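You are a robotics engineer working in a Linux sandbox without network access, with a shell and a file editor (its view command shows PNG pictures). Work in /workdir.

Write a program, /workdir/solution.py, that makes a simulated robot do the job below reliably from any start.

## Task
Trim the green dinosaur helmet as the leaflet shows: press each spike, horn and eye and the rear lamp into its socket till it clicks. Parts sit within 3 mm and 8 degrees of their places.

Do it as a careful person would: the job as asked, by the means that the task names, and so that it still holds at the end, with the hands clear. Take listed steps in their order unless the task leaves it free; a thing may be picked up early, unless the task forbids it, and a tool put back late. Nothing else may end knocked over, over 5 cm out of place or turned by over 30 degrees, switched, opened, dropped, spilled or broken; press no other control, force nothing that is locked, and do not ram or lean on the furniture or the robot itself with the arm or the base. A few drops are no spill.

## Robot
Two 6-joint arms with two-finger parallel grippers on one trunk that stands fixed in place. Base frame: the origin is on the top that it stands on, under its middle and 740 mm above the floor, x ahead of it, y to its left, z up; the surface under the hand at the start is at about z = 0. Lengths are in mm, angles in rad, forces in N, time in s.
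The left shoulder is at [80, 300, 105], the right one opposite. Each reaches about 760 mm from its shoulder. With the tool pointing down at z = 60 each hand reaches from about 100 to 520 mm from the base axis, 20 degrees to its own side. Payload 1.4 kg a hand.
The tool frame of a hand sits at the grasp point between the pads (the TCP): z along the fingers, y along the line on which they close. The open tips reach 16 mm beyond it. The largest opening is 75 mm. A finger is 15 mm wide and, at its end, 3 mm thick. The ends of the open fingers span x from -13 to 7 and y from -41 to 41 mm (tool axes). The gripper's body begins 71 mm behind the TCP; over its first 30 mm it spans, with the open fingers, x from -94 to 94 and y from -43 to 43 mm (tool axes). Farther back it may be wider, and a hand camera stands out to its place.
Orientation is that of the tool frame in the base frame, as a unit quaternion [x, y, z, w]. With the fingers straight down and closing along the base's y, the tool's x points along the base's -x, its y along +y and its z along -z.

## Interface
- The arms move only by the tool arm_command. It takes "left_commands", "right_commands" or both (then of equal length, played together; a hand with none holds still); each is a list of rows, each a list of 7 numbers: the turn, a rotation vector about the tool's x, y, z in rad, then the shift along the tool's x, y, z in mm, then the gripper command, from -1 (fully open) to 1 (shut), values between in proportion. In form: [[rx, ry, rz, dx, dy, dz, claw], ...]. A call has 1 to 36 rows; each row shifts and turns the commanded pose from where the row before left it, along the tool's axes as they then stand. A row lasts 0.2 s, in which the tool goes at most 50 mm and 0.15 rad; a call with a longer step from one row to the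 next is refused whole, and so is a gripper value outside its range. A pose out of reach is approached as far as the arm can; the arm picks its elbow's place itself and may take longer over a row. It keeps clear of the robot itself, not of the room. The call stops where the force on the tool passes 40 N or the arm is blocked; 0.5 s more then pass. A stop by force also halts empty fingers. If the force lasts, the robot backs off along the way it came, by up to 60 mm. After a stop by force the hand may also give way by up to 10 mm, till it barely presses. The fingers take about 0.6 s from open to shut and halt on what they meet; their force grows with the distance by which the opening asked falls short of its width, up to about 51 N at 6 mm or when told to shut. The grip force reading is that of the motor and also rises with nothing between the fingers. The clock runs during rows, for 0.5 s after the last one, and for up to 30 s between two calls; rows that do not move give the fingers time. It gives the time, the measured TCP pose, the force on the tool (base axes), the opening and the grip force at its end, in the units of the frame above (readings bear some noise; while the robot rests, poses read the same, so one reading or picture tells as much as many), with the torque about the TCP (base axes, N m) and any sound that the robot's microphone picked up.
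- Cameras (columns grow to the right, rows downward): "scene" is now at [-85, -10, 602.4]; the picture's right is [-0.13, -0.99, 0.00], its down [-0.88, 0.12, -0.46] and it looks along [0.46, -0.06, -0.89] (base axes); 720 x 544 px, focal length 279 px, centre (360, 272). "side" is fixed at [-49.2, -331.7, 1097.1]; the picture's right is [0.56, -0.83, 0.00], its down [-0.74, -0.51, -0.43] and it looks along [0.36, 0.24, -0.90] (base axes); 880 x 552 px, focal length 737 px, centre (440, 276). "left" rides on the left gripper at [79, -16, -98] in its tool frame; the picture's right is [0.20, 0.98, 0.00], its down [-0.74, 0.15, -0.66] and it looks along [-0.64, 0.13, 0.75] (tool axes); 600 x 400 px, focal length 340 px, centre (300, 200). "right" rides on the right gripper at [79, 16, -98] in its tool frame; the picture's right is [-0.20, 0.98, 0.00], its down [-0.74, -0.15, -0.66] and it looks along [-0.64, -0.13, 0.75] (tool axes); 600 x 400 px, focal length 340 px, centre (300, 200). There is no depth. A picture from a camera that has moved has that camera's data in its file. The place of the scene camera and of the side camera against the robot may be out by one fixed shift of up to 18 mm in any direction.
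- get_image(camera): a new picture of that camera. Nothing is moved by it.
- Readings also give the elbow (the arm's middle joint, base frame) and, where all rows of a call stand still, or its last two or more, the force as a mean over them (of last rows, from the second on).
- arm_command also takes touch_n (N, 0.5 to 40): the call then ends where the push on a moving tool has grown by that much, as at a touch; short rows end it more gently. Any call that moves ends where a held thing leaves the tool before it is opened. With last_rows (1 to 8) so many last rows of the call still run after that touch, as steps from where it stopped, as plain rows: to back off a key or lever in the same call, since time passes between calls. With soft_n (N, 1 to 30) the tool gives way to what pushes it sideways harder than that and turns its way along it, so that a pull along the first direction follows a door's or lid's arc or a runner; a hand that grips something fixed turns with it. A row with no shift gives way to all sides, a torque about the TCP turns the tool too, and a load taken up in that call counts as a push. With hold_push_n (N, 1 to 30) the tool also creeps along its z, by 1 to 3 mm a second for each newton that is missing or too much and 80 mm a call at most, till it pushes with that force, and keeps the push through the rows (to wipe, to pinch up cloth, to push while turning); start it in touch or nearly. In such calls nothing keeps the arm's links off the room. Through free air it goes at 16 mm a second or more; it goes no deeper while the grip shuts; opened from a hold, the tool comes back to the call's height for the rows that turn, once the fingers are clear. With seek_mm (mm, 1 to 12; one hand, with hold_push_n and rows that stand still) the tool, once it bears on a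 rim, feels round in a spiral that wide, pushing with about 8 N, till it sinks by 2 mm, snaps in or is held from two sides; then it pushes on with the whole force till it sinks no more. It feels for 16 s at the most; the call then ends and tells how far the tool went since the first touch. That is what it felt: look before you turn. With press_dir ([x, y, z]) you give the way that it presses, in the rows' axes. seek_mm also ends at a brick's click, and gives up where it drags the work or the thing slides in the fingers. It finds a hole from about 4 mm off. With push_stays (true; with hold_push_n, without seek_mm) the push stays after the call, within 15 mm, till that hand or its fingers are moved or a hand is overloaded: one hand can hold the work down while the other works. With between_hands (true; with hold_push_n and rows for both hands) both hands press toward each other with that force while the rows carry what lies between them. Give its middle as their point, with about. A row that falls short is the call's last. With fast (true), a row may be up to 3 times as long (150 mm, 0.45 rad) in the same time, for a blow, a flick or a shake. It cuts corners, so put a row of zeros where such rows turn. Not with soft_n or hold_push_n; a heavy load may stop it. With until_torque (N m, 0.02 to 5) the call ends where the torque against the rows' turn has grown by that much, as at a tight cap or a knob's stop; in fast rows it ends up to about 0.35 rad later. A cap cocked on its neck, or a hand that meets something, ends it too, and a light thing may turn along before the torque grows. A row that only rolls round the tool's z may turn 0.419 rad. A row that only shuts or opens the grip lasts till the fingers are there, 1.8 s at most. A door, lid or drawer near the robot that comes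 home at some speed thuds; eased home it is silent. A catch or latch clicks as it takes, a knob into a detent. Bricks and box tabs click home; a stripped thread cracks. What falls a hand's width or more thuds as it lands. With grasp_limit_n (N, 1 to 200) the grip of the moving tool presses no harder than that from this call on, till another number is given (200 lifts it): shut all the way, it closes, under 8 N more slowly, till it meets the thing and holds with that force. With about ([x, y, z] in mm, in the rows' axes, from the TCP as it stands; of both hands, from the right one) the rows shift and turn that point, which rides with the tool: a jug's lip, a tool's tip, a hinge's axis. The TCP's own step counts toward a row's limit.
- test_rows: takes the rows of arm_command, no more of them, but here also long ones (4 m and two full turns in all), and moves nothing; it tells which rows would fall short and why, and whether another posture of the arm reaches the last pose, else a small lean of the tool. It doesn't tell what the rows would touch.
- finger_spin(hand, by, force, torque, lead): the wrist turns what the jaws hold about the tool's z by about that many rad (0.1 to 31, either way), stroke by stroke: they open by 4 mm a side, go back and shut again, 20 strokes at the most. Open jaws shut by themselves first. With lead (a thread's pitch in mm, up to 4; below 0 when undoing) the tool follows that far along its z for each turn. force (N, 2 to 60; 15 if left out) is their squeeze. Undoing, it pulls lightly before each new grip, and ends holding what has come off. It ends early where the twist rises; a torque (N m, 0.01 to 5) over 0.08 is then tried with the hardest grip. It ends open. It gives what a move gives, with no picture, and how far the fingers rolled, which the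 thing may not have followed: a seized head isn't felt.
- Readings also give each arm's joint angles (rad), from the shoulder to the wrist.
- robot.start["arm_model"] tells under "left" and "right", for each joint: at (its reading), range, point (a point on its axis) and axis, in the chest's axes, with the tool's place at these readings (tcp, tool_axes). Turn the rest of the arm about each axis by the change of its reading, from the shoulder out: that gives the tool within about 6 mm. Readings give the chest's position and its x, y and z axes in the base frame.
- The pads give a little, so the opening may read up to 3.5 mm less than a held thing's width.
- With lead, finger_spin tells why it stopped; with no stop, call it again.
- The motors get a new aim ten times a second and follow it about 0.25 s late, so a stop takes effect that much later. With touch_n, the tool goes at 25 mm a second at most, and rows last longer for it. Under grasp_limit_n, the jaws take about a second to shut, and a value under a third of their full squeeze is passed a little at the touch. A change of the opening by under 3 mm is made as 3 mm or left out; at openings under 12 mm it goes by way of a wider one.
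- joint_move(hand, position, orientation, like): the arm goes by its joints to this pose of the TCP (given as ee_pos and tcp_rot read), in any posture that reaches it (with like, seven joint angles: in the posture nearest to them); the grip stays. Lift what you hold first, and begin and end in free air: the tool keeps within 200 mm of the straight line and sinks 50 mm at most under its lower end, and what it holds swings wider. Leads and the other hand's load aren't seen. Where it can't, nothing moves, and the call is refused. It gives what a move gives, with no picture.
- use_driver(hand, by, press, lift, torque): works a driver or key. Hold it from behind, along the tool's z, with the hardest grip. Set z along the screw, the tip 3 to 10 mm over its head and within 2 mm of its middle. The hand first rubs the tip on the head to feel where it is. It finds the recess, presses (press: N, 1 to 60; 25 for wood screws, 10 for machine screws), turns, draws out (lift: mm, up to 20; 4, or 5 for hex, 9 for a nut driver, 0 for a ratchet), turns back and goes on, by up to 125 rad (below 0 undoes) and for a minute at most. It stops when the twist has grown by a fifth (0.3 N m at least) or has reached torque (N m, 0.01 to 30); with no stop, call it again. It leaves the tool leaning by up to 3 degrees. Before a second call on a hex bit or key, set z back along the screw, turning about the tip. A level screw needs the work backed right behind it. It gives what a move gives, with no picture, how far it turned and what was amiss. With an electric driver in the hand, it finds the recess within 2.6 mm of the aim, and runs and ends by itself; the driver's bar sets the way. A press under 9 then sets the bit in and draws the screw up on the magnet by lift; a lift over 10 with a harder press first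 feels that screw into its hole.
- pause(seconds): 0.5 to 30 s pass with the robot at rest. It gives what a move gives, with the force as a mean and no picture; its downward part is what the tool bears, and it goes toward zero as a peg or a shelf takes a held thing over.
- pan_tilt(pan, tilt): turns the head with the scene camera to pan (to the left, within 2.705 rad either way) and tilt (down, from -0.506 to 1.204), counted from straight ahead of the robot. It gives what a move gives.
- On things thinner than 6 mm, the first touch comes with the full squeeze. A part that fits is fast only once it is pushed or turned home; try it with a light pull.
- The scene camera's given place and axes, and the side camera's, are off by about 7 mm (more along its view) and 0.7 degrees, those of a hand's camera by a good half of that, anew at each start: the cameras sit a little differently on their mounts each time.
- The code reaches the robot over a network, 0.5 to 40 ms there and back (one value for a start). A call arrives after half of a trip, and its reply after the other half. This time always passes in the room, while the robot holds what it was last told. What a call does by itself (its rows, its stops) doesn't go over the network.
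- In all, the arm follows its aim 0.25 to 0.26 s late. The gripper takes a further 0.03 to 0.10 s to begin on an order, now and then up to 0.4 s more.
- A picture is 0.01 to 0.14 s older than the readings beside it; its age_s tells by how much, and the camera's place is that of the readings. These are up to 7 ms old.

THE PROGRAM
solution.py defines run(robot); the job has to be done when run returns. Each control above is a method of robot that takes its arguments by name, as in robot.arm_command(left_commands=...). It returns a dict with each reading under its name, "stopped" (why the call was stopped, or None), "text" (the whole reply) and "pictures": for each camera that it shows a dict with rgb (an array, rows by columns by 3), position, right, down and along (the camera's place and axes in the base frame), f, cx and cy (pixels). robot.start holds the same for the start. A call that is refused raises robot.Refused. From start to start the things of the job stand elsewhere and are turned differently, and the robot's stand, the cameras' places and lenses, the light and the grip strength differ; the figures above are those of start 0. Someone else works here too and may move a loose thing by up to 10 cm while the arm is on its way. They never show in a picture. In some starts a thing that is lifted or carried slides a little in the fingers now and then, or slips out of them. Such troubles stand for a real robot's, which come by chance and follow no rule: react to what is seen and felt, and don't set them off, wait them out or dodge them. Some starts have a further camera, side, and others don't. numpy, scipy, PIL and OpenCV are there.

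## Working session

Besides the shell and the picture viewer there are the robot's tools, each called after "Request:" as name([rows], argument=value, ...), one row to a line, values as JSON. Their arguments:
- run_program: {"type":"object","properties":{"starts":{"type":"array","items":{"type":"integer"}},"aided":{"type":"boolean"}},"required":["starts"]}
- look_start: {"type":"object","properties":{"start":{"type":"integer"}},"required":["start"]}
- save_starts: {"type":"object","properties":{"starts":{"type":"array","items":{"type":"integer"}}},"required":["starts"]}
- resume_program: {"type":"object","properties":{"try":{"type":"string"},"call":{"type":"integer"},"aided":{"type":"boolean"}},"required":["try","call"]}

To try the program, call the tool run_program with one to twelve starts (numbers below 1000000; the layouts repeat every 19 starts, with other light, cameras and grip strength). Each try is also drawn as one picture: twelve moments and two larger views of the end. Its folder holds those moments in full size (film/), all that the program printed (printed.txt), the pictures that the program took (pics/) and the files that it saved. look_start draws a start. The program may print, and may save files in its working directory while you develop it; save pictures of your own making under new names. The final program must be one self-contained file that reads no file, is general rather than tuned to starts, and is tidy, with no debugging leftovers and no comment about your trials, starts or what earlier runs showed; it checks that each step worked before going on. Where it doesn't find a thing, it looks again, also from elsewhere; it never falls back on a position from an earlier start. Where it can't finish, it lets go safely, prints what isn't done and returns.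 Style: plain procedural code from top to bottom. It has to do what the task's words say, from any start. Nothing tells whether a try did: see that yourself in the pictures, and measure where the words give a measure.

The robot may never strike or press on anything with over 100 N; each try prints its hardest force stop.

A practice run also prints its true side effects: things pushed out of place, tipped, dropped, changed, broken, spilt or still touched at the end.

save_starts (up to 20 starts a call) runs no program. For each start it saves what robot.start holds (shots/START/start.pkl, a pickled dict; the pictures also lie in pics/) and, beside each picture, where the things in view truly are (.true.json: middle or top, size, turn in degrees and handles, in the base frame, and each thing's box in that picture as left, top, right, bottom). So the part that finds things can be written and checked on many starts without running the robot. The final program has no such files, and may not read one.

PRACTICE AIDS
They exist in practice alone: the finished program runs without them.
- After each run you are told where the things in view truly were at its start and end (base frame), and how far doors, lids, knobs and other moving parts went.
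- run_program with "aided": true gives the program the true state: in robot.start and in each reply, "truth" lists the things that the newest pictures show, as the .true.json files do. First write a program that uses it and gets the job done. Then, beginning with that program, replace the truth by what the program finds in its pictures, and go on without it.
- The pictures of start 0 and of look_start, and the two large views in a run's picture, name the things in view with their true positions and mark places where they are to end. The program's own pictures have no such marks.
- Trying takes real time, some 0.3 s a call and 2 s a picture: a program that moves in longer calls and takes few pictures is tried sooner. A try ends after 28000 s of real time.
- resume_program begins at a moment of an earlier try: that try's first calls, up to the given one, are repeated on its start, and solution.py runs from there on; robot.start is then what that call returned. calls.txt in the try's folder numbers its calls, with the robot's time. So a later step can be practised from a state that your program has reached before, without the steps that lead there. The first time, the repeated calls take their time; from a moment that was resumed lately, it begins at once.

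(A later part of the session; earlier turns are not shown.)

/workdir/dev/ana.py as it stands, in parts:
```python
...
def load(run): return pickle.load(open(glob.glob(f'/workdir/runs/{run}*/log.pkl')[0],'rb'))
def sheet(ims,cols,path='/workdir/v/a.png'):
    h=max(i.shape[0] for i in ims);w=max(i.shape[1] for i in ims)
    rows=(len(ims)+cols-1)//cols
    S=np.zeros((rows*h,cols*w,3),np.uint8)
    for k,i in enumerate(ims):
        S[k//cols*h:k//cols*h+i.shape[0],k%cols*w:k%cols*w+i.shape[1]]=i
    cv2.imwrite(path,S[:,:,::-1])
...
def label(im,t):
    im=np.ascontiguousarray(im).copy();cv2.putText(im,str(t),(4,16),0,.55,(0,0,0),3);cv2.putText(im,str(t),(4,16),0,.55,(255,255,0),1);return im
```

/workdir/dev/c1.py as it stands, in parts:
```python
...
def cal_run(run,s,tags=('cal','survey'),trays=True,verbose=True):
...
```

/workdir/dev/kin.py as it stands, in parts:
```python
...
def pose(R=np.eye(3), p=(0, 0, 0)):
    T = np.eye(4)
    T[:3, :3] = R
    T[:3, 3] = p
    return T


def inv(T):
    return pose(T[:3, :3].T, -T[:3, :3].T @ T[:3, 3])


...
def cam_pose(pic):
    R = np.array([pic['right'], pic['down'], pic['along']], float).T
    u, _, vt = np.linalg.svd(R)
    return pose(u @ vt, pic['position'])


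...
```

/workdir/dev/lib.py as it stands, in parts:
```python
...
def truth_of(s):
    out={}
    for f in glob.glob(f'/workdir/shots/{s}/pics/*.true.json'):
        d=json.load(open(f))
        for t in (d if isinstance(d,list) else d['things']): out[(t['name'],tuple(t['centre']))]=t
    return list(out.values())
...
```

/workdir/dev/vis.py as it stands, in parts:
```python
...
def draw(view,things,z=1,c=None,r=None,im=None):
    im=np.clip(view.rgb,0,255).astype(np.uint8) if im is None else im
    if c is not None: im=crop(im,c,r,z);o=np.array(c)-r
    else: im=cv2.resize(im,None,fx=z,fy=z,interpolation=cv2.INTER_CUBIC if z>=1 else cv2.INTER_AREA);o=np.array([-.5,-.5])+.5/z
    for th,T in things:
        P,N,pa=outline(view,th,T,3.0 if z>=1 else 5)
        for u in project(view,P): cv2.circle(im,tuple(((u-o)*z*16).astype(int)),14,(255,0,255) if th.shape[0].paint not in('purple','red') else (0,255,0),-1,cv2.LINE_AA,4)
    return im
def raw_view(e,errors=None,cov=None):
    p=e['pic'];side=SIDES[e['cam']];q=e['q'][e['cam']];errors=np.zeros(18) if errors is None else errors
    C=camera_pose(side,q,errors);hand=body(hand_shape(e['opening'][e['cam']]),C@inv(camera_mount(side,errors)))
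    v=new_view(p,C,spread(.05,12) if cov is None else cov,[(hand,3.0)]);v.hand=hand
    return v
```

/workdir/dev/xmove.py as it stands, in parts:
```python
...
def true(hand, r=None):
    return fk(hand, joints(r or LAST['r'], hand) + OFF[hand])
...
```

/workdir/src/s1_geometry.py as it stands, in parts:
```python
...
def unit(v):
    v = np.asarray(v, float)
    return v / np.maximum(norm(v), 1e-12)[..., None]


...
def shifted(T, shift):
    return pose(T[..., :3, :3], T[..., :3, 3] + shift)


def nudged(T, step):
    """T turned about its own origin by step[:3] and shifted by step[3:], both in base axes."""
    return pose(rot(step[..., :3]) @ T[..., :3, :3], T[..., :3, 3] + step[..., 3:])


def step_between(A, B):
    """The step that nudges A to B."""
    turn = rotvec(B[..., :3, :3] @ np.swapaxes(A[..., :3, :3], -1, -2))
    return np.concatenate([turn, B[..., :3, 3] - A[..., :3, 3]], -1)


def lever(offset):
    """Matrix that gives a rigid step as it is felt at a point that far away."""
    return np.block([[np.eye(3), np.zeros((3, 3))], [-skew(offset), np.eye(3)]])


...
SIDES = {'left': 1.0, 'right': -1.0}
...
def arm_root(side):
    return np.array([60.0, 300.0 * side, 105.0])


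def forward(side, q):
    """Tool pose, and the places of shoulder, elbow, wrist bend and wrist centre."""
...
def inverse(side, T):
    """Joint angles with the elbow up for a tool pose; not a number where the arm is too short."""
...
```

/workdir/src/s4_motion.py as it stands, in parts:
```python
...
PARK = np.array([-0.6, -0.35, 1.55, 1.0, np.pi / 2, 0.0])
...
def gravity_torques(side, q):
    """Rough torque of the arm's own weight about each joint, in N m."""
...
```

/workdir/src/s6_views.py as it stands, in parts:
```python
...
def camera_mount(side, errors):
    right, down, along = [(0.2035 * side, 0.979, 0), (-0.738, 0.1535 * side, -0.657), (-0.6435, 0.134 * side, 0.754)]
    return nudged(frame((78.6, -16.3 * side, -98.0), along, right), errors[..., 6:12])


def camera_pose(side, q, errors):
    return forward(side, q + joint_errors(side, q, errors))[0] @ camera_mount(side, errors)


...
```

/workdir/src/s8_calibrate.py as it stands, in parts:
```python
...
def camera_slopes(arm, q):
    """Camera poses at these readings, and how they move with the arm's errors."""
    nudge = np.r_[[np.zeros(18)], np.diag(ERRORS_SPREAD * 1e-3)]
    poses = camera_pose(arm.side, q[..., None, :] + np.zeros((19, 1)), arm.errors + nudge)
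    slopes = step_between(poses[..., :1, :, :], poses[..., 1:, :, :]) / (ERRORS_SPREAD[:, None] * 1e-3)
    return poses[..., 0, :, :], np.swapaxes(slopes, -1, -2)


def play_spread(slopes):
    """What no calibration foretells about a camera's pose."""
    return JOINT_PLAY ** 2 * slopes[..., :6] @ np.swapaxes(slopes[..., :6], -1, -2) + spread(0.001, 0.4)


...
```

```bash
cd /workdir; cat dev/lib.py dev/vis.py dev/ana.py dev/c1.py dev/c2.py dev/e10.py dev/plan1.py dev/build.sh; ls runs; ls shots/0 shots/0/pics; python -c "
import json;d=json.load(open('shots/0/pics/000_scene.true.json'));print(json.dumps(d)[:3500])"
```

```text
import glob,sys,pickle,json,time
for _f in sorted(glob.glob('/workdir/src/s[0-9]*.py')):
    exec(compile(open(_f).read(),_f,'exec'))
np.set_printoptions(precision=2,suppress=True,linewidth=200)
def truth_of(s):
    out={}
    for f in glob.glob(f'/workdir/shots/{s}/pics/*.true.json'):
        d=json.load(open(f))
        for t in (d if isinstance(d,list) else d['things']): out[(t['name'],tuple(t['centre']))]=t
    return list(out.values())
KIND={'tall spike':TALL,'medium spike':MEDIUM,'small spike':SMALL,'dinosaur horn':HORN,'dinosaur eye':EYE,'rear lamp':LAMP}
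from lib import *
from ana import sheet,label,crop
def draw(view,things,z=1,c=None,r=None,im=None):
    im=np.clip(view.rgb,0,255).astype(np.uint8) if im is None else im
    if c is not None: im=crop(im,c,r,z);o=np.array(c)-r
    else: im=cv2.resize(im,None,fx=z,fy=z,interpolation=cv2.INTER_CUBIC if z>=1 else cv2.INTER_AREA);o=np.array([-.5,-.5])+.5/z
    for th,T in things:
        P,N,pa=outline(view,th,T,3.0 if z>=1 else 5)
        for u in project(view,P): cv2.circle(im,tuple(((u-o)*z*16).astype(int)),14,(255,0,255) if th.shape[0].paint not in('purple','red') else (0,255,0),-1,cv2.LINE_AA,4)
    return im
def raw_view(e,errors=None,cov=None):
    p=e['pic'];side=SIDES[e['cam']];q=e['q'][e['cam']];errors=np.zeros(18) if errors is None else errors
    C=camera_pose(side,q,errors);hand=body(hand_shape(e['opening'][e['cam']]),C@inv(camera_mount(side,errors)))
    v=new_view(p,C,spread(.05,12) if cov is None else cov,[(hand,3.0)]);v.hand=hand
    return v
import sys;sys.path.insert(0,'/workdir/dev')
import pickle,cv2,numpy as np,glob,json
np.set_printoptions(precision=2,suppress=True,linewidth=180)
def load(run): return pickle.load(open(glob.glob(f'/workdir/runs/{run}*/log.pkl')[0],'rb'))
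def sheet(ims,cols,path='/workdir/v/a.png'):
    h=max(i.shape[0] for i in ims);w=max(i.shape[1] for i in ims)
    rows=(len(ims)+cols-1)//cols
    S=np.zeros((rows*h,cols*w,3),np.uint8)
    for k,i in enumerate(ims):
        S[k//cols*h:k//cols*h+i.shape[0],k%cols*w:k%cols*w+i.shape[1]]=i
    cv2.imwrite(path,S[:,:,::-1])
def crop(im,c,r,z):
    M=np.array([[z,0,z*(r-c[0])],[0,z,z*(r-c[1])]],float)
    return cv2.warpAffine(im,M,(int(2*r*z),int(2*r*z)),flags=cv2.INTER_CUBIC)
def label(im,t):
    im=np.ascontiguousarray(im).copy();cv2.putText(im,str(t),(4,16),0,.55,(0,0,0),3);cv2.putText(im,str(t),(4,16),0,.55,(255,255,0),1);return im
from vis import *
rng=np.random.default_rng(0)
def fixture(shape,T,cov): return body(shape,T,cov,first_T=T,first_cov=cov)
def cal_run(run,s,tags=('cal','survey'),trays=True,verbose=True):
    L=pickle.load(open(f'../runs/{run}_start{s}/log.pkl','rb'))
    H=pose(p=(*[t for t in truth_of(s%19) if 'helmet' in t['name']][0]['centre'][:2],0))
    cell=Record(arms=[Record(name=n,side=sd,errors=ERRORS_USUAL.copy(),errors_cov=np.diag(ERRORS_SPREAD**2),sights=[]) for n,sd in SIDES.items()])
    cv=spread([.002,.002,.03],[12,12,.5])
    cell.helmet=fixture(HELMET,H,cv);cell.trays=[fixture(TRAY,H@pose(p=(0,y,0)),cv) for y in (270,-270)];V=[]
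    for e in L:
        if e['tag'] not in tags: continue
        arm=cell.arms[e['cam']=='right'];q=e['q'][e['cam']];C,sl=camera_slopes(arm,q)
        v=raw_view(e,arm.errors,sl@arm.errors_cov@sl.T+play_spread(sl));v.blockers+=[(cell.helmet,0)];v.e=e;V.append(v);v.found={}
        for k,th in enumerate([cell.helmet]+cell.trays*trays):
            f=fit(v,th,rng,1000)
            if f.score>.4 and f.count>(150 if k==0 else 60):
                arm.sights.append(Record(q=q,thing=th,seen=inv(v.C)@f.T,told=f.told,fitted=False,k=k,score=f.score,count=f.count));v.found[k]=arm.sights[-1]
                adopt(v,th,f)
        calibrate(cell)
    calibrate(cell,4)
    if verbose:
      print(s,'helmet',step_between(H,cell.helmet.T)*[57,57,57,1,1,1],[apply(inv(cell.helmet.T),t.T[:3,3]) for t in cell.trays])
      for a in cell.arms:
        print(' ',a.name,'off',np.degrees(a.errors[:6]),'mount',np.degrees(a.errors[6:9]),a.errors[9:12],'sag',np.degrees(a.errors[13:]))
        print('    misfit',[f'{x.k}:{x.misfit:.0f}' for x in a.sights])
    return cell,V
if __name__=='__main__':
  for s in (3,8,16):
    cell,V=cal_run('009',s,trays=False)
    for a in cell.arms: print(np.array([x.miss*[57,57,57,1,1,1] for x in a.sights]).std(0))
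from vis import *
import kin
for s in range(0,19,2):
    d=pickle.load(open(f'../shots/{s}/start.pkl','rb'));o=[]
    for h,sd in SIDES.items():
        M=inv(kin.tool_pose(d,h))@kin.cam_pose(d['pictures'][h])
        o+=[step_between(camera_mount(sd,np.zeros(18)),M)*[57,57,57,1,1,1],step_between(forward(sd,kin.joints(d,h))[0],kin.tool_pose(d,h))[3:]]
    print(s,*o)
for s in (3,8,16):
    L=pickle.load(open(f'../runs/009_start{s}/log.pkl','rb'))
    for h,sd in SIDES.items():
        X=np.array([step_between(camera_mount(sd,np.zeros(18)),inv(forward(sd,e['q'][h])[0])@kin.cam_pose(e['pic']))*[57,57,57,1,1,1] for e in L if e.get('cam')==h]);print(s,h,X.mean(0),X.std(0),abs(X-X.mean(0)).max(0))

import pickle, time
np.set_printoptions(precision=2, suppress=True, linewidth=200)
LOG = []
class Spy:
    def __init__(s, r): s.r = r; s.Refused = r.Refused; s.start = r.start; s.t = {}
    def __getattr__(s, n):
        def f(**k):
            t = time.time(); r = getattr(s.r, n)(**k); s.t.setdefault(n, []).append(time.time() - t); s.last = r
            return r
        return f
def truth_cell(robot):
    tr = robot.start['truth']
    h = [t for t in tr if 'helmet' in t['name']][0]; lf = [t for t in tr if 'leaf' in t['name']][0]
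    H = pose(p=(*h['centre'][:2], 0))
    cell = Record(robot=Spy(robot), helmet=body(HELMET, H), parts=[], clicked=False, random=np.random.default_rng(0), arms=[new_arm(n, robot.start) for n in SIDES])
    cell.trays = [body(TRAY, H @ pose(p=(0, y, 0))) for y in (270, -270)]
    cell.fixtures = [cell.helmet, body(PLATE + POSTS, H), *cell.trays, body(LEAFLET, pose(rot(EZ, np.radians(lf['yaw'] + 90)), (*lf['centre'][:2], 0))), body(ROBOT_STAND, np.eye(4)),
                     body([solid(box((0, -700, 0), (700, 500, 55)))], np.eye(4))]
    return cell
def snap(cell, cam, tag):
    r = cell.robot.get_image(camera=cam)
    LOG.append(dict(tag=tag, cam=cam, pic=r['pictures'][cam], truth=r.get('truth'), q={a.name: a.q.copy() for a in cell.arms}, opening={a.name: a.opening for a in cell.arms}))
def run(robot):
    t0 = time.time(); print('wall', time.strftime('%H:%M:%S'))
    cell = truth_cell(robot); H = cell.helmet.T
    try:
        for arm in cell.arms: park(cell, arm)
        for pan, tilt in ((-0.25, 1.0), (-0.8, 1.1)):
            cell.robot.pan_tilt(pan=pan, tilt=tilt); snap(cell, 'scene', 'scene')
        for arm in cell.arms:
            s = arm.side
            for k, d in enumerate([(-.5, .5 * s, 1), (-1, .1 * s, .9), (-.6, 1 * s, .7), (.1, 1 * s, .8), (0, .1 * s, 1), (-.6, -.3 * s, 1), (-.3, .6 * s, 1)]):
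                roll = (0, 1.2, -1.2)[k % 3]
                q, c = viewpoint(cell, arm, apply(H, (0, 0, 70)), d, 340, room=45, subject=cell.helmet, liking=lambda q: .4 * abs(q[..., 5] - roll))
                print(arm.name, d, q, round(c, 2))
                if q is None: continue
                travel(cell, arm, q); snap(cell, arm.name, 'cal')
            for x, y in ((480, 180 * s - 120), (200, 150 * s - 120), (200, 420 * s - 120), (480, 420 * s - 120)):
                q, c = viewpoint(cell, arm, np.array([x, y, 60.]), (-.1, 0, 1), 360, room=45)
                print(arm.name, x, y, q, round(c, 2))
                if q is None: continue
                travel(cell, arm, q); snap(cell, arm.name, 'survey')
            for w in (50, 25, 12, 75):
                set_opening(cell, arm, w); snap(cell, arm.name, 'finger')
            if s > 0: park(cell, arm)
        # friction
        arm = cell.arms[1]; F = []
        travel(cell, arm, joints_for(arm, pose(rot(EY, -.5) @ DOWN, apply(H, (-20, 0, 215)))))
        def rec(tag):
            r = cell.robot.last; F.append((tag, arm.aim.copy(), arm.q.copy(), r['right_contact_force'], r['right_moment'], r['time']))
        rec('arrive'); note(cell, cell.robot.pause(seconds=2)); rec('pause')
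        for d in [.3] * 6 + [-.3] * 10 + [1.5, 1.5, .1, .1, .1, -1.5, -1.5, -.1, -.1, -.1]:
            send(cell, arm, [arm.aim + np.radians(d) * np.array([1, -1, 1, -1, 1, 1])]); rec(d)
        note(cell, cell.robot.pause(seconds=3)); rec('pause')
        LOG.append(dict(tag='fric', F=F))
        print(cell.robot.last['text'])
    finally:
        pickle.dump(LOG, open('log.pkl', 'wb'))
        print('real', time.time() - t0, {k: (len(v), round(sum(v), 1)) for k, v in cell.robot.t.items()}, time.strftime('%H:%M:%S'))
from lib import *
for k in KINDS:
    k.grips=grips_of(k); print(k.name,len(k.grips.T))
    k.lying={'horn':[k.rests[2]],'eye':[rot(EY,np.radians(93))],'lamp':[rot(EY,np.pi/2),rot(EX,np.pi/2)]}.get(k.name,k.rests[:1])
def make(s,rng):
    tr=truth_of(s);h=[t for t in tr if 'helmet' in t['name']][0];lf=[t for t in tr if 'leaf' in t['name']][0]
    H=pose(p=(*h['centre'][:2],0))
    trays=[body(TRAY,H@pose(p=(0,y,0)),holes=[]) for y in (270,-270)]
    trays[0].holes=[(37.5,-70,18),(-37.5,0,18),(-37.5,70,18),(37.5,70,18)];trays[1].holes=[(37.5,70,18),(-37.5,70,18),(-37.5,-70,18)]
    cell=Record(helmet=body(HELMET,H),trays=trays,parts=[],arms=[Record(name=n,side=sd,errors=np.r_[rng.normal(0,.035,6),np.zeros(12)]) for n,sd in SIDES.items()])
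    cell.fixtures=[cell.helmet,body(PLATE+POSTS,H),*trays,body(LEAFLET,pose(rot(EZ,np.radians(lf['yaw']+90)),(*lf['centre'][:2],0))),body(ROBOT_STAND,np.eye(4))]
    for t in tr:
        if t['name'] not in KIND: continue
        k=KIND[t['name']];tl=np.radians(t['tilt']);top=t['foot_top_z'][1]-t['foot_top_z'][0]
        if k is TALL: T=pose(p=(*t['centre'][:2],18))
        else:
            if k.round: R=rot(EY,tl)
            elif k is LAMP: R=rot(EY,tl) if 80<t['tilt']<100 and top<30 else rot(EX,tl)
            else: R=k.rests[0] if top<14 else k.rests[1]
            best=None
            for tr_ in range(30):
                T=resting(k,rot(EZ,rng.uniform(0,6.28))@R,np.array([*t['centre'][:2],0]))
                c=clearance(apply(T,corners(k.shape))[None],0.,cell.fixtures+cell.parts,table=False)[0]
                if best is None or c>best[0]: best=(c,T)
                if c>1: break
            T=best[1]
        cell.parts.append(body(k.shape,T,kind=k,seated=False,tilt=t['tilt']))
    return cell
if __name__=='__main__':
  for s in map(int,sys.argv[1:]):
    rng=np.random.default_rng(s);cell=make(s,rng);print('start',s,cell.helmet.T[:2,3],len(cell.parts))
    for j,(k,S) in enumerate(STEPS):
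        S=cell.helmet.T@S;t0=time.time()
        c=[(plan_transfer(cell,p,S),p) for p in cell.parts if p.kind is k and not p.seated]
        if not c: print('  missing',k.name);continue
        leg,p=min(c,key=lambda a:a[0].cost if a[0] else 1e9);txt=f'  {k.name:13s}{p.T[:2,3].round()} t{p.tilt:3d} '
        for n in range(5):
            if leg is None: txt+=' FAIL';break
            txt+=f'| {leg.cost:.1f} {leg.arm.name[0]} w{leg.width:.0f} p{np.degrees(leg.pitch):.0f} {leg.role} '+(str(leg.goal[:2,3].round()) if leg.role!='socket' else '')
            p.T=leg.goal
            if leg.role=='socket': break
            leg=plan_transfer(cell,p,S)
        p.T=S;p.seated=True;print(txt,f'{time.time()-t0:.1f}s')
#!/bin/bash
# usage: build.sh [extra files]
cd /workdir; cat src/s[0-9]*.py "$@" > solution.py; python -m py_compile solution.py && wc -l solution.py
002_start17
003_start0
004_start0
005_start0
006_start0
007_start0
008_start0
009_start16
009_start3
009_start8
shots/0:
pics
start.pkl

shots/0/pics:
000_left.json
000_left.png
000_left.true.json
000_right.json
000_right.png
000_right.true.json
000_scene.json
000_scene.png
000_scene.true.json
000_side.json
000_side.png
000_side.true.json
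{"time_s": 0.0, "things": [{"name": "small spike", "centre": [209.0, 52.0, 6.0], "size": [12.0, 28.0, 37.0], "yaw": -146.0, "tilt": 90, "foot_top_z": [0.0, 12.0], "box": [314, 272, 326, 287]}, {"name": "medium spike", "centre": [483.0, -426.0, 6.0], "size": [12.0, 28.0, 44.0], "yaw": -139.0, "tilt": 90, "foot_top_z": [0.0, 12.0], "box": [467, 174, 482, 184]}, {"name": "tall spike", "centre": [408.0, 80.0, 33.0], "size": [12.0, 28.0, 52.0], "yaw": -90.0, "tilt": 0, "foot_top_z": [7.0, 59.0], "box": [300, 202, 307, 217]}, {"name": "tall spike", "centre": [333.0, -460.0, 33.0], "size": [12.0, 28.0, 52.0], "yaw": -90.0, "tilt": 0, "foot_top_z": [7.0, 59.0], "box": [502, 204, 515, 219]}, {"name": "medium spike", "centre": [229.0, 168.0, 6.0], "size": [12.0, 28.0, 44.0], "yaw": -156.0, "tilt": 90, "foot_top_z": [0.0, 12.0], "box": [266, 269, 279, 286]}, {"name": "small spike", "centre": [349.0, -539.0, 6.0], "size": [12.0, 28.0, 37.0], "yaw": -91.0, "tilt": 90, "foot_top_z": [0.0, 12.0], "box": [522, 205, 535, 216]}, {"name": "dinosaur horn", "centre": [351.0, 320.0, 25.0], "size": [19.0, 19.0, 50.0], "yaw": -135.0, "tilt": 0, "foot_top_z": [0.0, 50.0], "box": [205, 231, 218, 244]}, {"name": "dinosaur horn", "centre": [396.0, -596.0, 9.0], "size": [19.0, 19.0, 50.0], "yaw": 42.0, "tilt": 90, "foot_top_z": [-4.0, 23.0], "box": [536, 193, 542, 201]}, {"name": "dinosaur eye", "centre": [460.0, 160.0, 16.0], "size": [27.0, 27.0, 31.0], "yaw": -68.0, "tilt": 0, "foot_top_z": [0.0, 31.0], "box": [270, 196, 281, 207]}, {"name": "dinosaur eye", "centre": [198.0, -202.0, 16.0], "size": [27.0, 27.0, 31.0], "yaw": 125.0, "tilt": 0, "foot_top_z": [0.0, 31.0], "box": [417, 263, 429, 275]}, {"name": "rear lamp", "centre": [585.0, 2.0, 15.0], "size": [42.0, 22.0, 29.0], "yaw": -62.0, "tilt":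 0, "foot_top_z": [0.0, 29.0], "box": [321, 159, 336, 171]}, {"name": "dinosaur helmet", "centre": [370.0, -120.0, 78.0], "size": [191.0, 235.0, 126.0], "yaw": -90.0, "tilt": 0, "foot_top_z": [15.0, 141.0], "box": [343, 168, 417, 255]}, {"name": "leaflet", "centre": [643.0, -367.0, 133.0], "size": [420.0, 193.0, 265.0], "yaw": -96.0, "tilt": 0, "foot_top_z": [0.0, 265.0], "box": [375, 40, 547, 168]}]}
```

View /workdir/start0/pics/000_side.png

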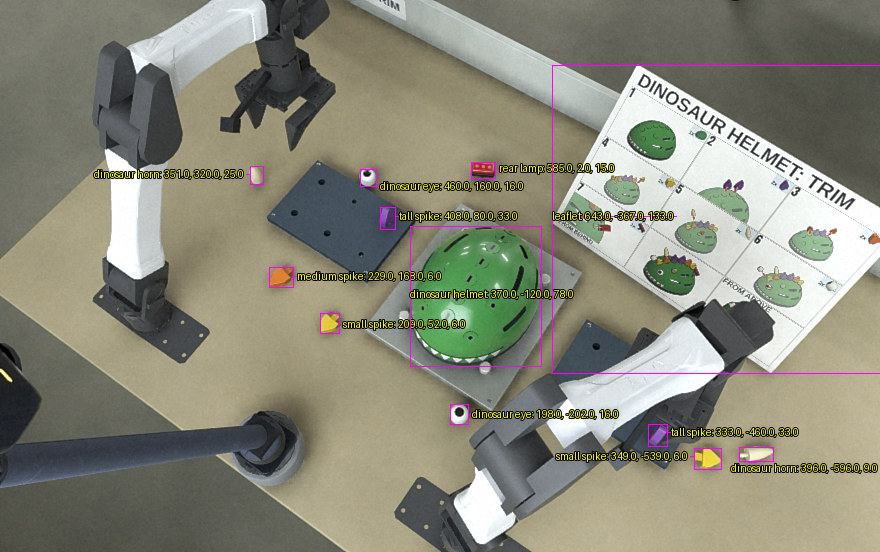

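```bash
cd /workdir/dev; export OMP_NUM_THREADS=1; cat > c3.py <<'EOF'
from c1 import *
import kin
OUT=[]
for s in (3,8,16):
    cell,V=cal_run('009',s,trays=False,verbose=False)
    H=pose(p=(*[t for t in truth_of(s%19) if 'helmet' in t['name']][0]['centre'][:2],0))
    for v in V:
        if 0 in v.found:
            x=v.found[0];sd=SIDES[v.e['cam']]
            q=inverse(sd,kin.cam_pose(v.e['pic'])@inv(camera_mount(sd,np.zeros(18))))
            OUT.append(dict(s=s,side=sd,q=q,q0=x.q,seen=x.seen,told=x.told,H=H,Hfit=cell.helmet.T,tag=v.e['tag'],score=x.score,count=x.count,C=v.C))
pickle.dump(OUT,open('c3.pkl','wb'))
for o in OUT:
    C=o['H']@inv(o['seen']);Cr=camera_pose(o['side'],o['q'],np.zeros(18))
    qt=inverse(o['side'],C@inv(camera_mount(o['side'],np.zeros(18))))
    print(o['s'],o['side'],o['tag'][:3],o['q'],np.degrees(qt-o['q']),gravity_torques(o['side'],o['q'])[1:],f"{o['score']:.2f}",o['count'])
EOF
python c3.py
```

```text
3 1.0 cal [0.86 0.32 1.01 1.35 1.22 0.98] [-0.28  0.58  0.24  0.96  0.4   1.69] [ 7.74  5.01  0.51  0.16 -0.01] 0.69 279
3 1.0 cal [1.3  0.52 0.81 1.42 1.92 1.38] [-0.51  0.42  0.85  0.63  0.02  1.53] [ 9.27  4.95  0.45 -0.12 -0.01] 0.62 222
3 1.0 cal [ 1.51  0.03  1.86  0.64  2.25 -0.83] [-1.61 -0.55  2.13 -0.38 -1.07  0.27] [ 5.9   5.68  0.62 -0.25  0.02] 0.60 308
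3 1.0 cal [ 0.85  0.45  0.95  1.37  1.22 -1.03] [-0.79 -0.03  1.61  0.68 -0.06  1.16] [8.81 5.07 0.43 0.12 0.  ] 0.67 364
3 1.0 cal [0.81 0.54 0.78 1.44 1.17 1.88] [-0.07  1.76 -2.01  2.06  0.58  1.76] [ 9.35  4.92  0.44  0.19 -0.01] 0.67 374
3 1.0 cal [ 1.57  0.51  1.02  1.41  2.36 -1.8 ] [-1.51 -0.7   2.24 -0.36 -0.39  0.35] [ 9.31  5.09  0.23 -0.33  0.  ] 0.67 325
3 1.0 cal [0.71 0.54 0.89 1.38 1.   0.79] [0.08 0.54 0.01 1.07 0.47 2.01] [ 9.49  5.06  0.36  0.25 -0.02] 0.66 332
3 -1.0 cal [ 1.15 -0.62  2.02  1.42  2.11 -1.11] [-9.74 -0.13  1.68 -2.58 -2.16 -8.09] [-0.02  5.    0.34 -0.24  0.01] 0.64 321
3 -1.0 cal [ 0.58 -0.54  1.84  1.38  1.64  0.54] [-5.7   1.05  1.71  1.49 -2.19 -2.56] [ 0.52  4.95  0.52 -0.02 -0.  ] 0.59 242
3 -1.0 cal [-0.05 -0.56  1.92  1.43  1.15 -1.44] [-1.88  4.09 -0.07  1.09 -0.76  0.99] [0.33 4.97 0.4  0.15 0.01] 0.58 338
3 -1.0 cal [-0.   -0.59  1.94  1.4   1.2  -1.72] [-2.2   4.41 -0.39  1.08 -0.89  0.98] [0.16 5.   0.46 0.13 0.01] 0.62 342
3 -1.0 cal [-0.09 -0.46  1.83  1.45  1.12  1.64] [ 0.54  2.33  0.61  1.45 -0.41  3.49] [ 1.11  4.95  0.36  0.21 -0.01] 0.62 347
3 -1.0 cal [ 0.57 -0.4   1.73  1.44  1.66  1.45] [-3.36  1.24  1.42  1.76 -1.08 -0.1 ] [ 1.52  4.93  0.45 -0.01 -0.01] 0.63 281
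3 -1.0 cal [ 0.62 -0.62  1.87  1.43  1.72 -1.61] [-6.9   2.74  0.45  0.31 -2.76 -3.59] [-0.22  4.83  0.55 -0.09  0.01] 0.65 380
3 -1.0 sur [ 0.47  0.04  1.48  1.37  2.15 -1.97] [-1.62  3.59 -2.86  2.5  -0.54  0.64] [ 5.48  5.15  0.29 -0.26  0.  ] 0.67 206
8 1.0 cal [0.91 0.26 1.13 1.38 1.28 0.71] [ 1.21  0.74  2.94 -4.18  2.05  0.25] [ 7.29  5.05  0.4   0.14 -0.01] 0.64 291
8 1.0 cal [1.41 0.23 1.22 1.32 1.96 1.49] [ 0.07  0.81  2.77 -3.45  1.33 -0.75] [ 7.11  5.17  0.43 -0.14 -0.01] 0.58 245
8 1.0 cal [ 1.53 -0.12  1.87  0.85  2.13 -0.5 ] [ 0.54  3.07  0.57 -3.86  1.52 -0.77] [ 4.55  5.63  0.57 -0.22  0.02] 0.54 277
8 1.0 cal [ 0.77  0.33  1.11  1.45  1.11 -0.86] [ 2.73  0.53  2.25 -4.48  2.01  2.11] [ 7.78  5.    0.27  0.18 -0.  ] 0.63 394
8 1.0 cal [0.81 0.3  1.08 1.42 1.19 1.88] [ 1.54 -1.9   7.01 -5.96  2.    0.73] [ 7.56  5.01  0.41  0.18 -0.01] 0.62 415
8 1.0 cal [1.23 0.24 1.09 1.4  1.71 1.86] [ 0.75 -0.35  5.03 -4.35  1.61 -0.04] [ 7.1   5.    0.49 -0.04 -0.01] 0.59 286
8 1.0 cal [0.68 0.2  1.3  1.33 0.99 0.76] [ 1.97 -0.37  4.35 -5.79  2.04  1.36] [ 6.84  5.15  0.32  0.25 -0.02] 0.63 339
8 -1.0 cal [ 0.42 -0.56  1.83  1.45  1.33  0.28] [ 0.51  2.82 -0.12  0.44  0.01 -0.42] [ 0.23  4.82  0.46  0.11 -0.01] 0.66 314
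8 -1.0 cal [ 1.11 -0.65  1.9   1.42  1.86  1.28] [-5.58  2.09  0.63 -0.46 -2.76 -6.31] [-0.39  4.84  0.54 -0.09 -0.01] 0.62 221
8 -1.0 cal [ 1.17 -0.62  1.95  1.44  1.92 -1.06] [-1.93 -0.45  3.01  0.39 -0.81 -3.14] [-0.09  4.92  0.42 -0.17  0.01] 0.65 368
8 -1.0 cal [ 0.46 -0.53  1.84  1.45  1.38 -1.73] [ 0.07  0.15  2.11  1.07 -0.05 -1.26] [0.52 4.91 0.45 0.06 0.01] 0.66 341
8 -1.0 cal [ 0.55 -0.54  1.82  1.41  1.45  1.87] [-4.23  2.49  0.58  0.56 -1.92 -4.92] [ 0.43  4.91  0.54  0.07 -0.01] 0.68 342
8 -1.0 cal [ 1.05 -0.59  1.84  1.45  1.83  1.87] [-6.82  1.41  1.02 -0.58 -3.02 -7.48] [-0.03  4.82  0.53 -0.08 -0.01] 0.63 265
8 -1.0 cal [ 0.73 -0.56  1.86  1.43  1.59 -1.49] [-0.34  0.07  2.35  1.04 -0.3  -1.5 ] [ 0.33  4.92  0.48 -0.03  0.01] 0.65 357
16 1.0 cal [0.77 0.53 0.75 1.43 1.2  0.9 ] [ 0.25 -2.35  6.07 -5.36 -0.67  2.93] [ 9.21  4.84  0.48  0.17 -0.01] 0.68 300
16 1.0 cal [1.19 0.62 0.65 1.43 1.87 1.27] [-0.17 -2.12  6.18 -4.82 -1.13  2.6 ] [ 9.91  4.86  0.51 -0.1  -0.01] 0.65 247
16 1.0 cal [ 1.44 -0.11  2.12  0.35  2.29 -1.27] [ 0.52  1.02  1.41 -3.42 -1.28  2.55] [ 4.77  5.74  0.76 -0.23  0.02] 0.60 237
16 1.0 cal [ 0.76  0.37  0.98  1.36  1.28 -1.36] [ 1.43 -2.57  5.88 -5.21 -0.83  3.87] [8.16 5.04 0.51 0.09 0.01] 0.67 317
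16 1.0 cal [0.78 0.59 0.72 1.4  1.24 1.84] [ 0.08 -3.81  9.26 -6.77 -0.61  2.7 ] [ 9.76  4.94  0.5   0.16 -0.01] 0.67 398
16 1.0 cal [ 1.49  0.5   1.21  1.13  2.44 -1.91] [ 0.01 -0.49  3.82 -3.57 -1.89  3.32] [ 9.48  5.36  0.31 -0.35  0.  ] 0.65 274
16 1.0 cal [0.58 0.52 0.97 1.29 0.9  1.01] [ 0.53 -2.16  5.73 -5.79 -0.75  3.16] [ 9.52  5.19  0.37  0.28 -0.02] 0.68 338
16 -1.0 cal [ 0.62 -0.21  1.62  1.44  1.77 -1.  ] [ 1.07  0.67  2.63 -2.53  1.22 -1.6 ] [ 3.17  4.99  0.34 -0.11  0.01] 0.68 286
16 -1.0 cal [-0.   -0.63  2.05  1.16  1.17  0.64] [ 1.77  1.25  2.13 -3.03  1.41 -1.29] [ 0.15  5.29  0.61  0.16 -0.02] 0.65 226
16 -1.0 cal [-0.27 -0.21  1.77  1.46  0.95 -1.37] [ 3.9  -0.26  2.28 -3.51  1.35  1.57] [3.26 5.05 0.13 0.24 0.  ] 0.58 331
16 -1.0 cal [-0.65 -0.07  2.06  1.43  0.6   1.74] [ 3.2  -1.3   3.51 -5.63  0.01  1.83] [ 4.15  4.73 -0.26  0.38  0.01] 0.61 325
16 -1.0 cal [-0.16 -0.16  1.65  1.45  1.05  1.94] [ 1.07 -0.76  4.26 -3.33  0.72 -1.36] [ 3.64  5.05  0.24  0.24 -0.  ] 0.67 371
16 -1.0 cal [ 1.49 -0.36  2.25  1.36  2.58 -1.93] [-3.14 -1.94  4.33 -7.54  1.53 -9.02] [ 1.91  4.95 -0.11 -0.4  -0.01] 0.63 307
16 -1.0 cal [-0.71 -0.23  2.11  1.46  0.59  1.33] [ 3.47 -1.41  3.92 -6.59 -0.05  2.65] [ 2.91  4.86 -0.2   0.39 -0.  ] 0.67 344
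16 -1.0 sur [-0.47 -0.06  1.51  1.32  1.03  1.96] [ 1.52 -0.92  4.52 -3.11  1.15 -1.36] [ 4.63  5.16  0.43  0.24 -0.  ] 0.64 320
```

```bash
cd /workdir/dev; export OMP_NUM_THREADS=1; cat > c4.py <<'EOF'
from lib import *
from scipy.optimize import least_squares
O=pickle.load(open('c3.pkl','rb'))
starts=sorted({o['s'] for o in O})
def run(groups,verbose=True):
    # groups: name->(scope,sigma vector)
    idx={};n=0;sig=[]
    for g,(scope,s) in groups.items():
        keys={'arm':[(s_,sd) for s_ in starts for sd in (1.,-1.)],'start':starts,'all':[0],'side':[1.,-1.]}[scope]
        for k in keys: idx[g,k]=slice(n,n+len(s));n+=len(s);sig+=list(s)
    sig=np.array(sig)
    def get(x,g,o,size):
        if g not in groups: return np.zeros(size)
        k={'arm':(o['s'],o['side']),'start':o['s'],'all':0,'side':o['side']}[groups[g][0]]
        return (x*sig)[idx[g,k]]
    W=[]
    for o in O:
        arm=Record(side=o['side'],errors=np.zeros(18));C,sl=camera_slopes(arm,o['q']);reach=lever(o['H'][:3,3]-C[:3,3])
        W.append(np.linalg.cholesky(np.linalg.solve(np.eye(6)+o['told']@reach@play_spread(sl)@reach.T,o['told'])).T)
    def misses(x):
        M=[]
        for o in O:
            q=o['q']+get(x,'off',o,6)+(np.r_[0,get(x,'sag',o,5)]+np.r_[0,get(x,'sagA',o,5)])*gravity_torques(o['side'],o['q'])+get(x,'gain',o,6)*(o['q']-PARK)
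            T,links=forward(o['side'],q)
            l=get(x,'len',o,3);T=shifted(T,l@unit(np.diff(links,axis=0)))
            root=pose(p=arm_root(o['side']))
            T=nudged(root,get(x,'root',o,6))@inv(root)@T
            C=T@nudged(camera_mount(o['side'],np.zeros(18)),get(x,'mount',o,6))
            S=o['seen'].copy();S[:3,3]*=1+get(x,'scale',o,1)[0];
            S=S@nudged(np.eye(4),get(x,'model',o,6))
            M.append(step_between(C@S,nudged(o['H'],get(x,'helmet',o,6))))
        return np.array(M)
    r=least_squares(lambda x:np.r_[np.concatenate([w@m for w,m in zip(W,misses(x))]),x],np.zeros(n))
    print('==',list(groups),'chi2',round((r.fun[:-n]**2).sum()),'prior',round((r.x**2).sum()),'n',6*len(O),'miss',(misses(r.x)*[57,57,57,1,1,1]).std(0))
    if verbose:
        for (g,k),sl in idx.items():
            v=(r.x*sig)[sl];print('   ',g,k,v*([57,57,57,1,1,1] if len(v)==6 and g in('mount','root','helmet','model') else 1 if g in('len',) else 100 if g in('scale','gain') else 57))
base={'off':('arm',[.04]*6),'mount':('arm',[.008]*3+[2.5]*3),'sag':('all',[.01,.01,.03,.05,.05])}
if __name__=='__main__':
    run(base,False)
    for g,v in {'root':('arm',[.02]*3+[8]*3),'helmet':('start',[.002,.002,.03,12,12,.5]),'len':('arm',[4]*3),'scale':('arm',[.02]),'gain':('arm',[.01]*6),'model':('all',[.02]*3+[5]*3)}.items():
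        run({**base,g:v},False)
EOF
time python c4.py
```

```text
== ['off', 'mount', 'sag'] chi2 1046 prior 174 n 264 miss [0.35 0.45 0.18 2.12 2.28 2.11]
== ['off', 'mount', 'sag', 'root'] chi2 95 prior 78 n 264 miss [0.1  0.11 0.14 0.96 0.74 0.64]
== ['off', 'mount', 'sag', 'helmet'] chi2 139 prior 120 n 264 miss [0.14 0.16 0.14 1.09 0.94 0.99]
== ['off', 'mount', 'sag', 'len'] chi2 863 prior 174 n 264 miss [0.34 0.45 0.18 1.95 2.21 1.76]
== ['off', 'mount', 'sag', 'scale'] chi2 904 prior 99 n 264 miss [0.37 0.48 0.19 2.2  1.86 2.23]
== ['off', 'mount', 'sag', 'gain'] chi2 895 prior 181 n 264 miss [0.36 0.39 0.21 1.87 1.78 1.7 ]
== ['off', 'mount', 'sag', 'model'] chi2 646 prior 103 n 264 miss [0.32 0.34 0.2  1.53 1.53 1.66]
real	6m1.186s
user	6m0.993s
sys	0m0.100s
```

```bash
cd /workdir/dev; export OMP_NUM_THREADS=1; cat > c4.py <<'EOF'
from lib import *
O=pickle.load(open('c3.pkl','rb'))
starts=sorted({o['s'] for o in O})
SZ=dict(off=6,mount=6,sag=5,sagA=5,gain=6,len=3,root=6,stand=6,scale=1,model=6,helmet=6,tilt=6)
CUT={};n=0
for g,k in SZ.items(): CUT[g]=slice(n,n+k);n+=k
NP=n
def miss(o,X):
    g={k:X[:,c] for k,c in CUT.items()}
    q=o['q']+g['off']+np.insert(g['sag']+g['sagA'],0,0,1)*gravity_torques(o['side'],o['q'])+g['gain']*(o['q']-PARK)
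    T,links=forward(o['side'],q)
    T=shifted(T,(g['len'][:,None]@unit(np.diff(links,axis=1)))[:,0])
    root=pose(p=arm_root(o['side']))
    T=nudged(np.eye(4),g['stand'])@nudged(root,g['root'])@inv(root)@T
    C=T@nudged(camera_mount(o['side'],np.zeros(18)),g['mount'])
    S=pose(o['seen'][:3,:3],o['seen'][:3,3]*(1+g['scale']))@nudged(np.eye(4),g['model'])
    return step_between(C@S,nudged(o['H'],g['helmet']))
for o in O:
    arm=Record(side=o['side'],errors=np.zeros(18));C,sl=camera_slopes(arm,o['q']);reach=lever(o['H'][:3,3]-C[:3,3])
    o['W']=np.linalg.solve(np.eye(6)+o['told']@reach@play_spread(sl)@reach.T,o['told'])
def run(groups,verbose=True):
    idx={};n=0;sig=[]
    key=lambda scope,o:{'arm':(o['s'],o['side']),'start':o['s'],'all':0,'side':o['side']}[scope]
    for g,(scope,s) in groups.items():
        for k in dict.fromkeys(key(scope,o) for o in O): idx[g,k]=slice(n,n+len(s));n+=len(s);sig+=list(s)
    sig=np.array(sig);x=np.zeros(n)
    for it in range(4):
        A=np.diag(sig**-2.);b=-A@x;chi=0;M=[]
        for o in O:
            S=np.zeros((NP,n))
            for g,(scope,s) in groups.items(): S[CUT[g],idx[g,key(scope,o)]]=np.eye(len(s))
            m=miss(o,S@x+np.r_[[np.zeros(NP)],1e-5*np.eye(NP)]);J=((m[1:]-m[0])/1e-5).T@S
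            A+=J.T@o['W']@J;b-=J.T@o['W']@m[0];chi+=m[0]@o['W']@m[0];M.append(m[0])
        x=x+np.linalg.solve(A,b)
    sd=np.sqrt(np.diag(np.linalg.inv(A)))
    print('==',list(groups),'chi2',round(chi),'prior',round(((x/sig)**2).sum()),'logdet',round(np.linalg.slogdet(A*sig*sig[:,None])[1]),'n',6*len(O),'miss',(np.array(M)*[57,57,57,1,1,1]).std(0))
    if verbose:
        for (g,k),sl in idx.items():
            u=np.array([57,57,57,1,1,1] if g in('mount','root','helmet','model','stand') else 1 if g in('len',) else 100 if g in('scale','gain') else 57);print('   ',g,k,x[sl]*u,'+-',sd[sl]*u)
base={'off':('arm',[.04]*6),'mount':('arm',[.008]*3+[2.5]*3),'sag':('all',[.01,.01,.03,.05,.05])}
if __name__=='__main__':
    run({**base,'root':('arm',[.02]*3+[8]*3)})
    run({**base,'stand':('start',[.02]*3+[15]*3)})
EOF
time python c4.py
```

```text
== ['off', 'mount', 'sag', 'root'] chi2 95 prior 78 logdet 486 n 264 miss [0.1  0.11 0.14 0.96 0.74 0.64]
    off (3, 1.0) [-0.22 -1.08 -0.05  1.32 -0.13  1.79] +- [1.03 0.46 0.99 0.47 0.18 0.44]
    off (3, -1.0) [ 0.12 -0.74  2.31  2.77 -0.04  2.63] +- [1.04 0.3  0.96 0.61 0.18 0.49]
    off (8, 1.0) [-0.08 -1.14  0.51 -0.77  0.57 -0.77] +- [1.03 0.43 1.1  0.63 0.23 0.46]
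    off (8, -1.0) [-0.09 -0.5   1.41  1.57 -0.67 -0.6 ] +- [1.08 0.56 1.41 0.89 0.27 0.62]
    off (16, 1.0) [-0.44 -1.08 -0.47 -1.32 -1.94  2.31] +- [1.03 0.45 0.95 0.38 0.18 0.45]
    off (16, -1.0) [ 0.27 -1.03  0.2   0.86  0.84 -2.42] +- [1.02 0.21 0.75 0.34 0.09 0.44]
    mount (3, 1.0) [ 0.13 -0.14  0.01  2.52 -1.49  1.48] +- [0.07 0.08 0.42 0.44 0.97 1.5 ]
    mount (3, -1.0) [ 0.08  0.07  0.39  2.49 -3.67 -2.17] +- [0.07 0.07 0.42 0.3  0.95 1.32]
    mount (8, 1.0) [-0.09 -0.11 -0.07 -5.49  2.2   4.76] +- [0.09 0.08 0.42 0.44 0.94 1.78]
    mount (8, -1.0) [-0.07  0.12 -0.44 -4.3   5.17  1.06] +- [0.08 0.07 0.42 0.32 0.91 2.31]
    mount (16, 1.0) [-0.06 -0.32 -0.01 -4.3  -0.58  6.84] +- [0.08 0.09 0.42 0.47 0.95 1.34]
    mount (16, -1.0) [-0.03  0.16 -0.12 -5.37 -0.37  6.7 ] +- [0.06 0.08 0.42 0.36 0.9  1.34]
    sag 0 [ 0.06  0.1   0.42 -0.04 -2.48] +- [0.02 0.13 0.23 0.37 2.13]
    root (3, 1.0) [ 0.74  0.02  0.05  5.52  0.28 -1.94] +- [0.27 0.21 1.02 1.39 1.98 2.96]
    root (3, -1.0) [ 0.32 -0.59  0.03 21.5  -1.26  0.13] +- [0.22 0.21 1.02 1.14 1.42 3.12]
    root (8, 1.0) [  0.47  -0.64   0.02  -2.64 -10.7  -11.23] +- [0.28 0.24 1.02 1.48 2.43 3.58]
    root (8, -1.0) [-0.43 -0.2  -0.02 11.4  -0.73  0.7 ] +- [0.29 0.29 1.02 1.9  2.3  4.86]
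    root (16, 1.0) [ 0.72 -0.22  0.11 -6.4   1.67 -5.9 ] +- [0.26 0.21 1.02 1.62 1.71 2.44]
    root (16, -1.0) [ 0.06 -0.17  0.07  7.33  4.28 -5.84] +- [0.12 0.18 1.02 1.13 0.9  1.6 ]
== ['off', 'mount', 'sag', 'stand'] chi2 115 prior 96 logdet 471 n 264 miss [0.11 0.15 0.14 1.   0.78 0.77]
    off (3, 1.0) [ 1.18 -0.68  0.54  0.92 -0.37  1.84] +- [0.13 0.29 0.9  0.39 0.14 0.44]
    off (3, -1.0) [-1.6  -0.5   1.02  3.73  0.02  2.34] +- [0.23 0.26 0.82 0.39 0.14 0.47]
    off (8, 1.0) [ 1.76  0.3   0.69 -1.6   0.77 -0.53] +- [0.19 0.3  1.01 0.57 0.17 0.45]
    off (8, -1.0) [-0.94  0.65  0.13  2.2  -0.72  0.2 ] +- [0.37 0.49 1.14 0.62 0.2  0.55]
    off (16, 1.0) [ 0.94 -0.04 -0.59 -1.56 -1.81  2.36] +- [0.13 0.28 0.87 0.32 0.13 0.44]
    off (16, -1.0) [-0.98 -0.74  0.17  0.83  0.85 -2.37] +- [0.18 0.18 0.73 0.29 0.08 0.43]
    mount (3, 1.0) [ 0.15 -0.1  -0.01  2.44 -1.27  2.24] +- [0.07 0.08 0.42 0.44 0.97 0.88]
    mount (3, -1.0) [ 0.12  0.1   0.37  2.6  -3.58 -3.09] +- [0.07 0.07 0.42 0.3  0.95 1.13]
    mount (8, 1.0) [-0.13 -0.12 -0.08 -5.55  2.14 10.59] +- [0.08 0.08 0.42 0.43 0.94 1.18]
    mount (8, -1.0) [-0.06  0.12 -0.41 -4.34  5.28  5.23] +- [0.08 0.07 0.42 0.32 0.91 1.95]
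    mount (16, 1.0) [-0.05 -0.31 -0.01 -4.17 -0.69  8.99] +- [0.08 0.08 0.42 0.46 0.94 0.83]
    mount (16, -1.0) [-0.06  0.16 -0.11 -5.29 -0.44  7.93] +- [0.06 0.08 0.42 0.36 0.9  1.15]
    sag 0 [ 0.03  0.1   0.58  0.68 -0.63] +- [0.02 0.13 0.2  0.22 2.06]
    stand 3 [ 0.45 -0.48  1.49 15.1  -0.26 -3.3 ] +- [0.15 0.14 0.13 1.02 1.2  1.62]
    stand 8 [-0.29 -0.85  1.55  5.43 -6.96 -2.4 ] +- [0.17 0.17 0.17 1.39 1.59 2.75]
    stand 16 [ 0.17 -0.44  1.39  0.65  2.73 -4.67] +- [0.1  0.12 0.14 1.   0.83 1.17]
real	0m1.480s
user	0m1.262s
sys	0m0.109s
```

```bash
cd /workdir/dev; export OMP_NUM_THREADS=1; cat > f2.py <<'EOF'
from vis import *
ims=[]
for s in (3,8,16):
    L=pickle.load(open(f'../runs/009_start{s}/log.pkl','rb'))
    for h in SIDES:
        E=[e for e in L if e['tag']=='finger' and e['cam']==h]
        print(s,h,E[0]['pic']['f'],[e['opening'][h] for e in E])
        for e in (E[1],):
            v=raw_view(e);v.blockers=[]
            ims.append(label(draw(v,[(v.hand,v.hand.T)],z=2,c=(300,260),r=135),f'{s} {h}'))
sheet(ims,3)
for s in range(19): print([t['size'] for t in truth_of(s) if 'helmet' in t['name']][0],end='')
EOF
python f2.py
```

```text
3 left 339.8 [49.9, 25.0, 12.0, 74.6]
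3 right 339.8 [49.9, 25.0, 12.0, 74.6]
8 left 339.8 [49.9, 25.1, 12.1, 74.7]
8 right 339.8 [49.9, 25.1, 12.1, 74.7]
16 left 339.8 [49.9, 24.9, 11.9, 75.1]
16 right 339.8 [49.9, 24.9, 11.9, 75.1]
[191.0, 235.0, 126.0][191.0, 235.0, 126.0][191.0, 235.0, 126.0][191.0, 235.0, 126.0][191.0, 235.0, 126.0][191.0, 235.0, 126.0][191.0, 235.0, 126.0][191.0, 235.0, 126.0][191.0, 235.0, 126.0][191.0, 235.0, 126.0][191.0, 235.0, 126.0][191.0, 235.0, 126.0][191.0, 235.0, 126.0][191.0, 235.0, 126.0][191.0, 235.0, 126.0][191.0, 235.0, 126.0][191.0, 235.0, 126.0][191.0, 235.0, 126.0][191.0, 235.0, 126.0]
```

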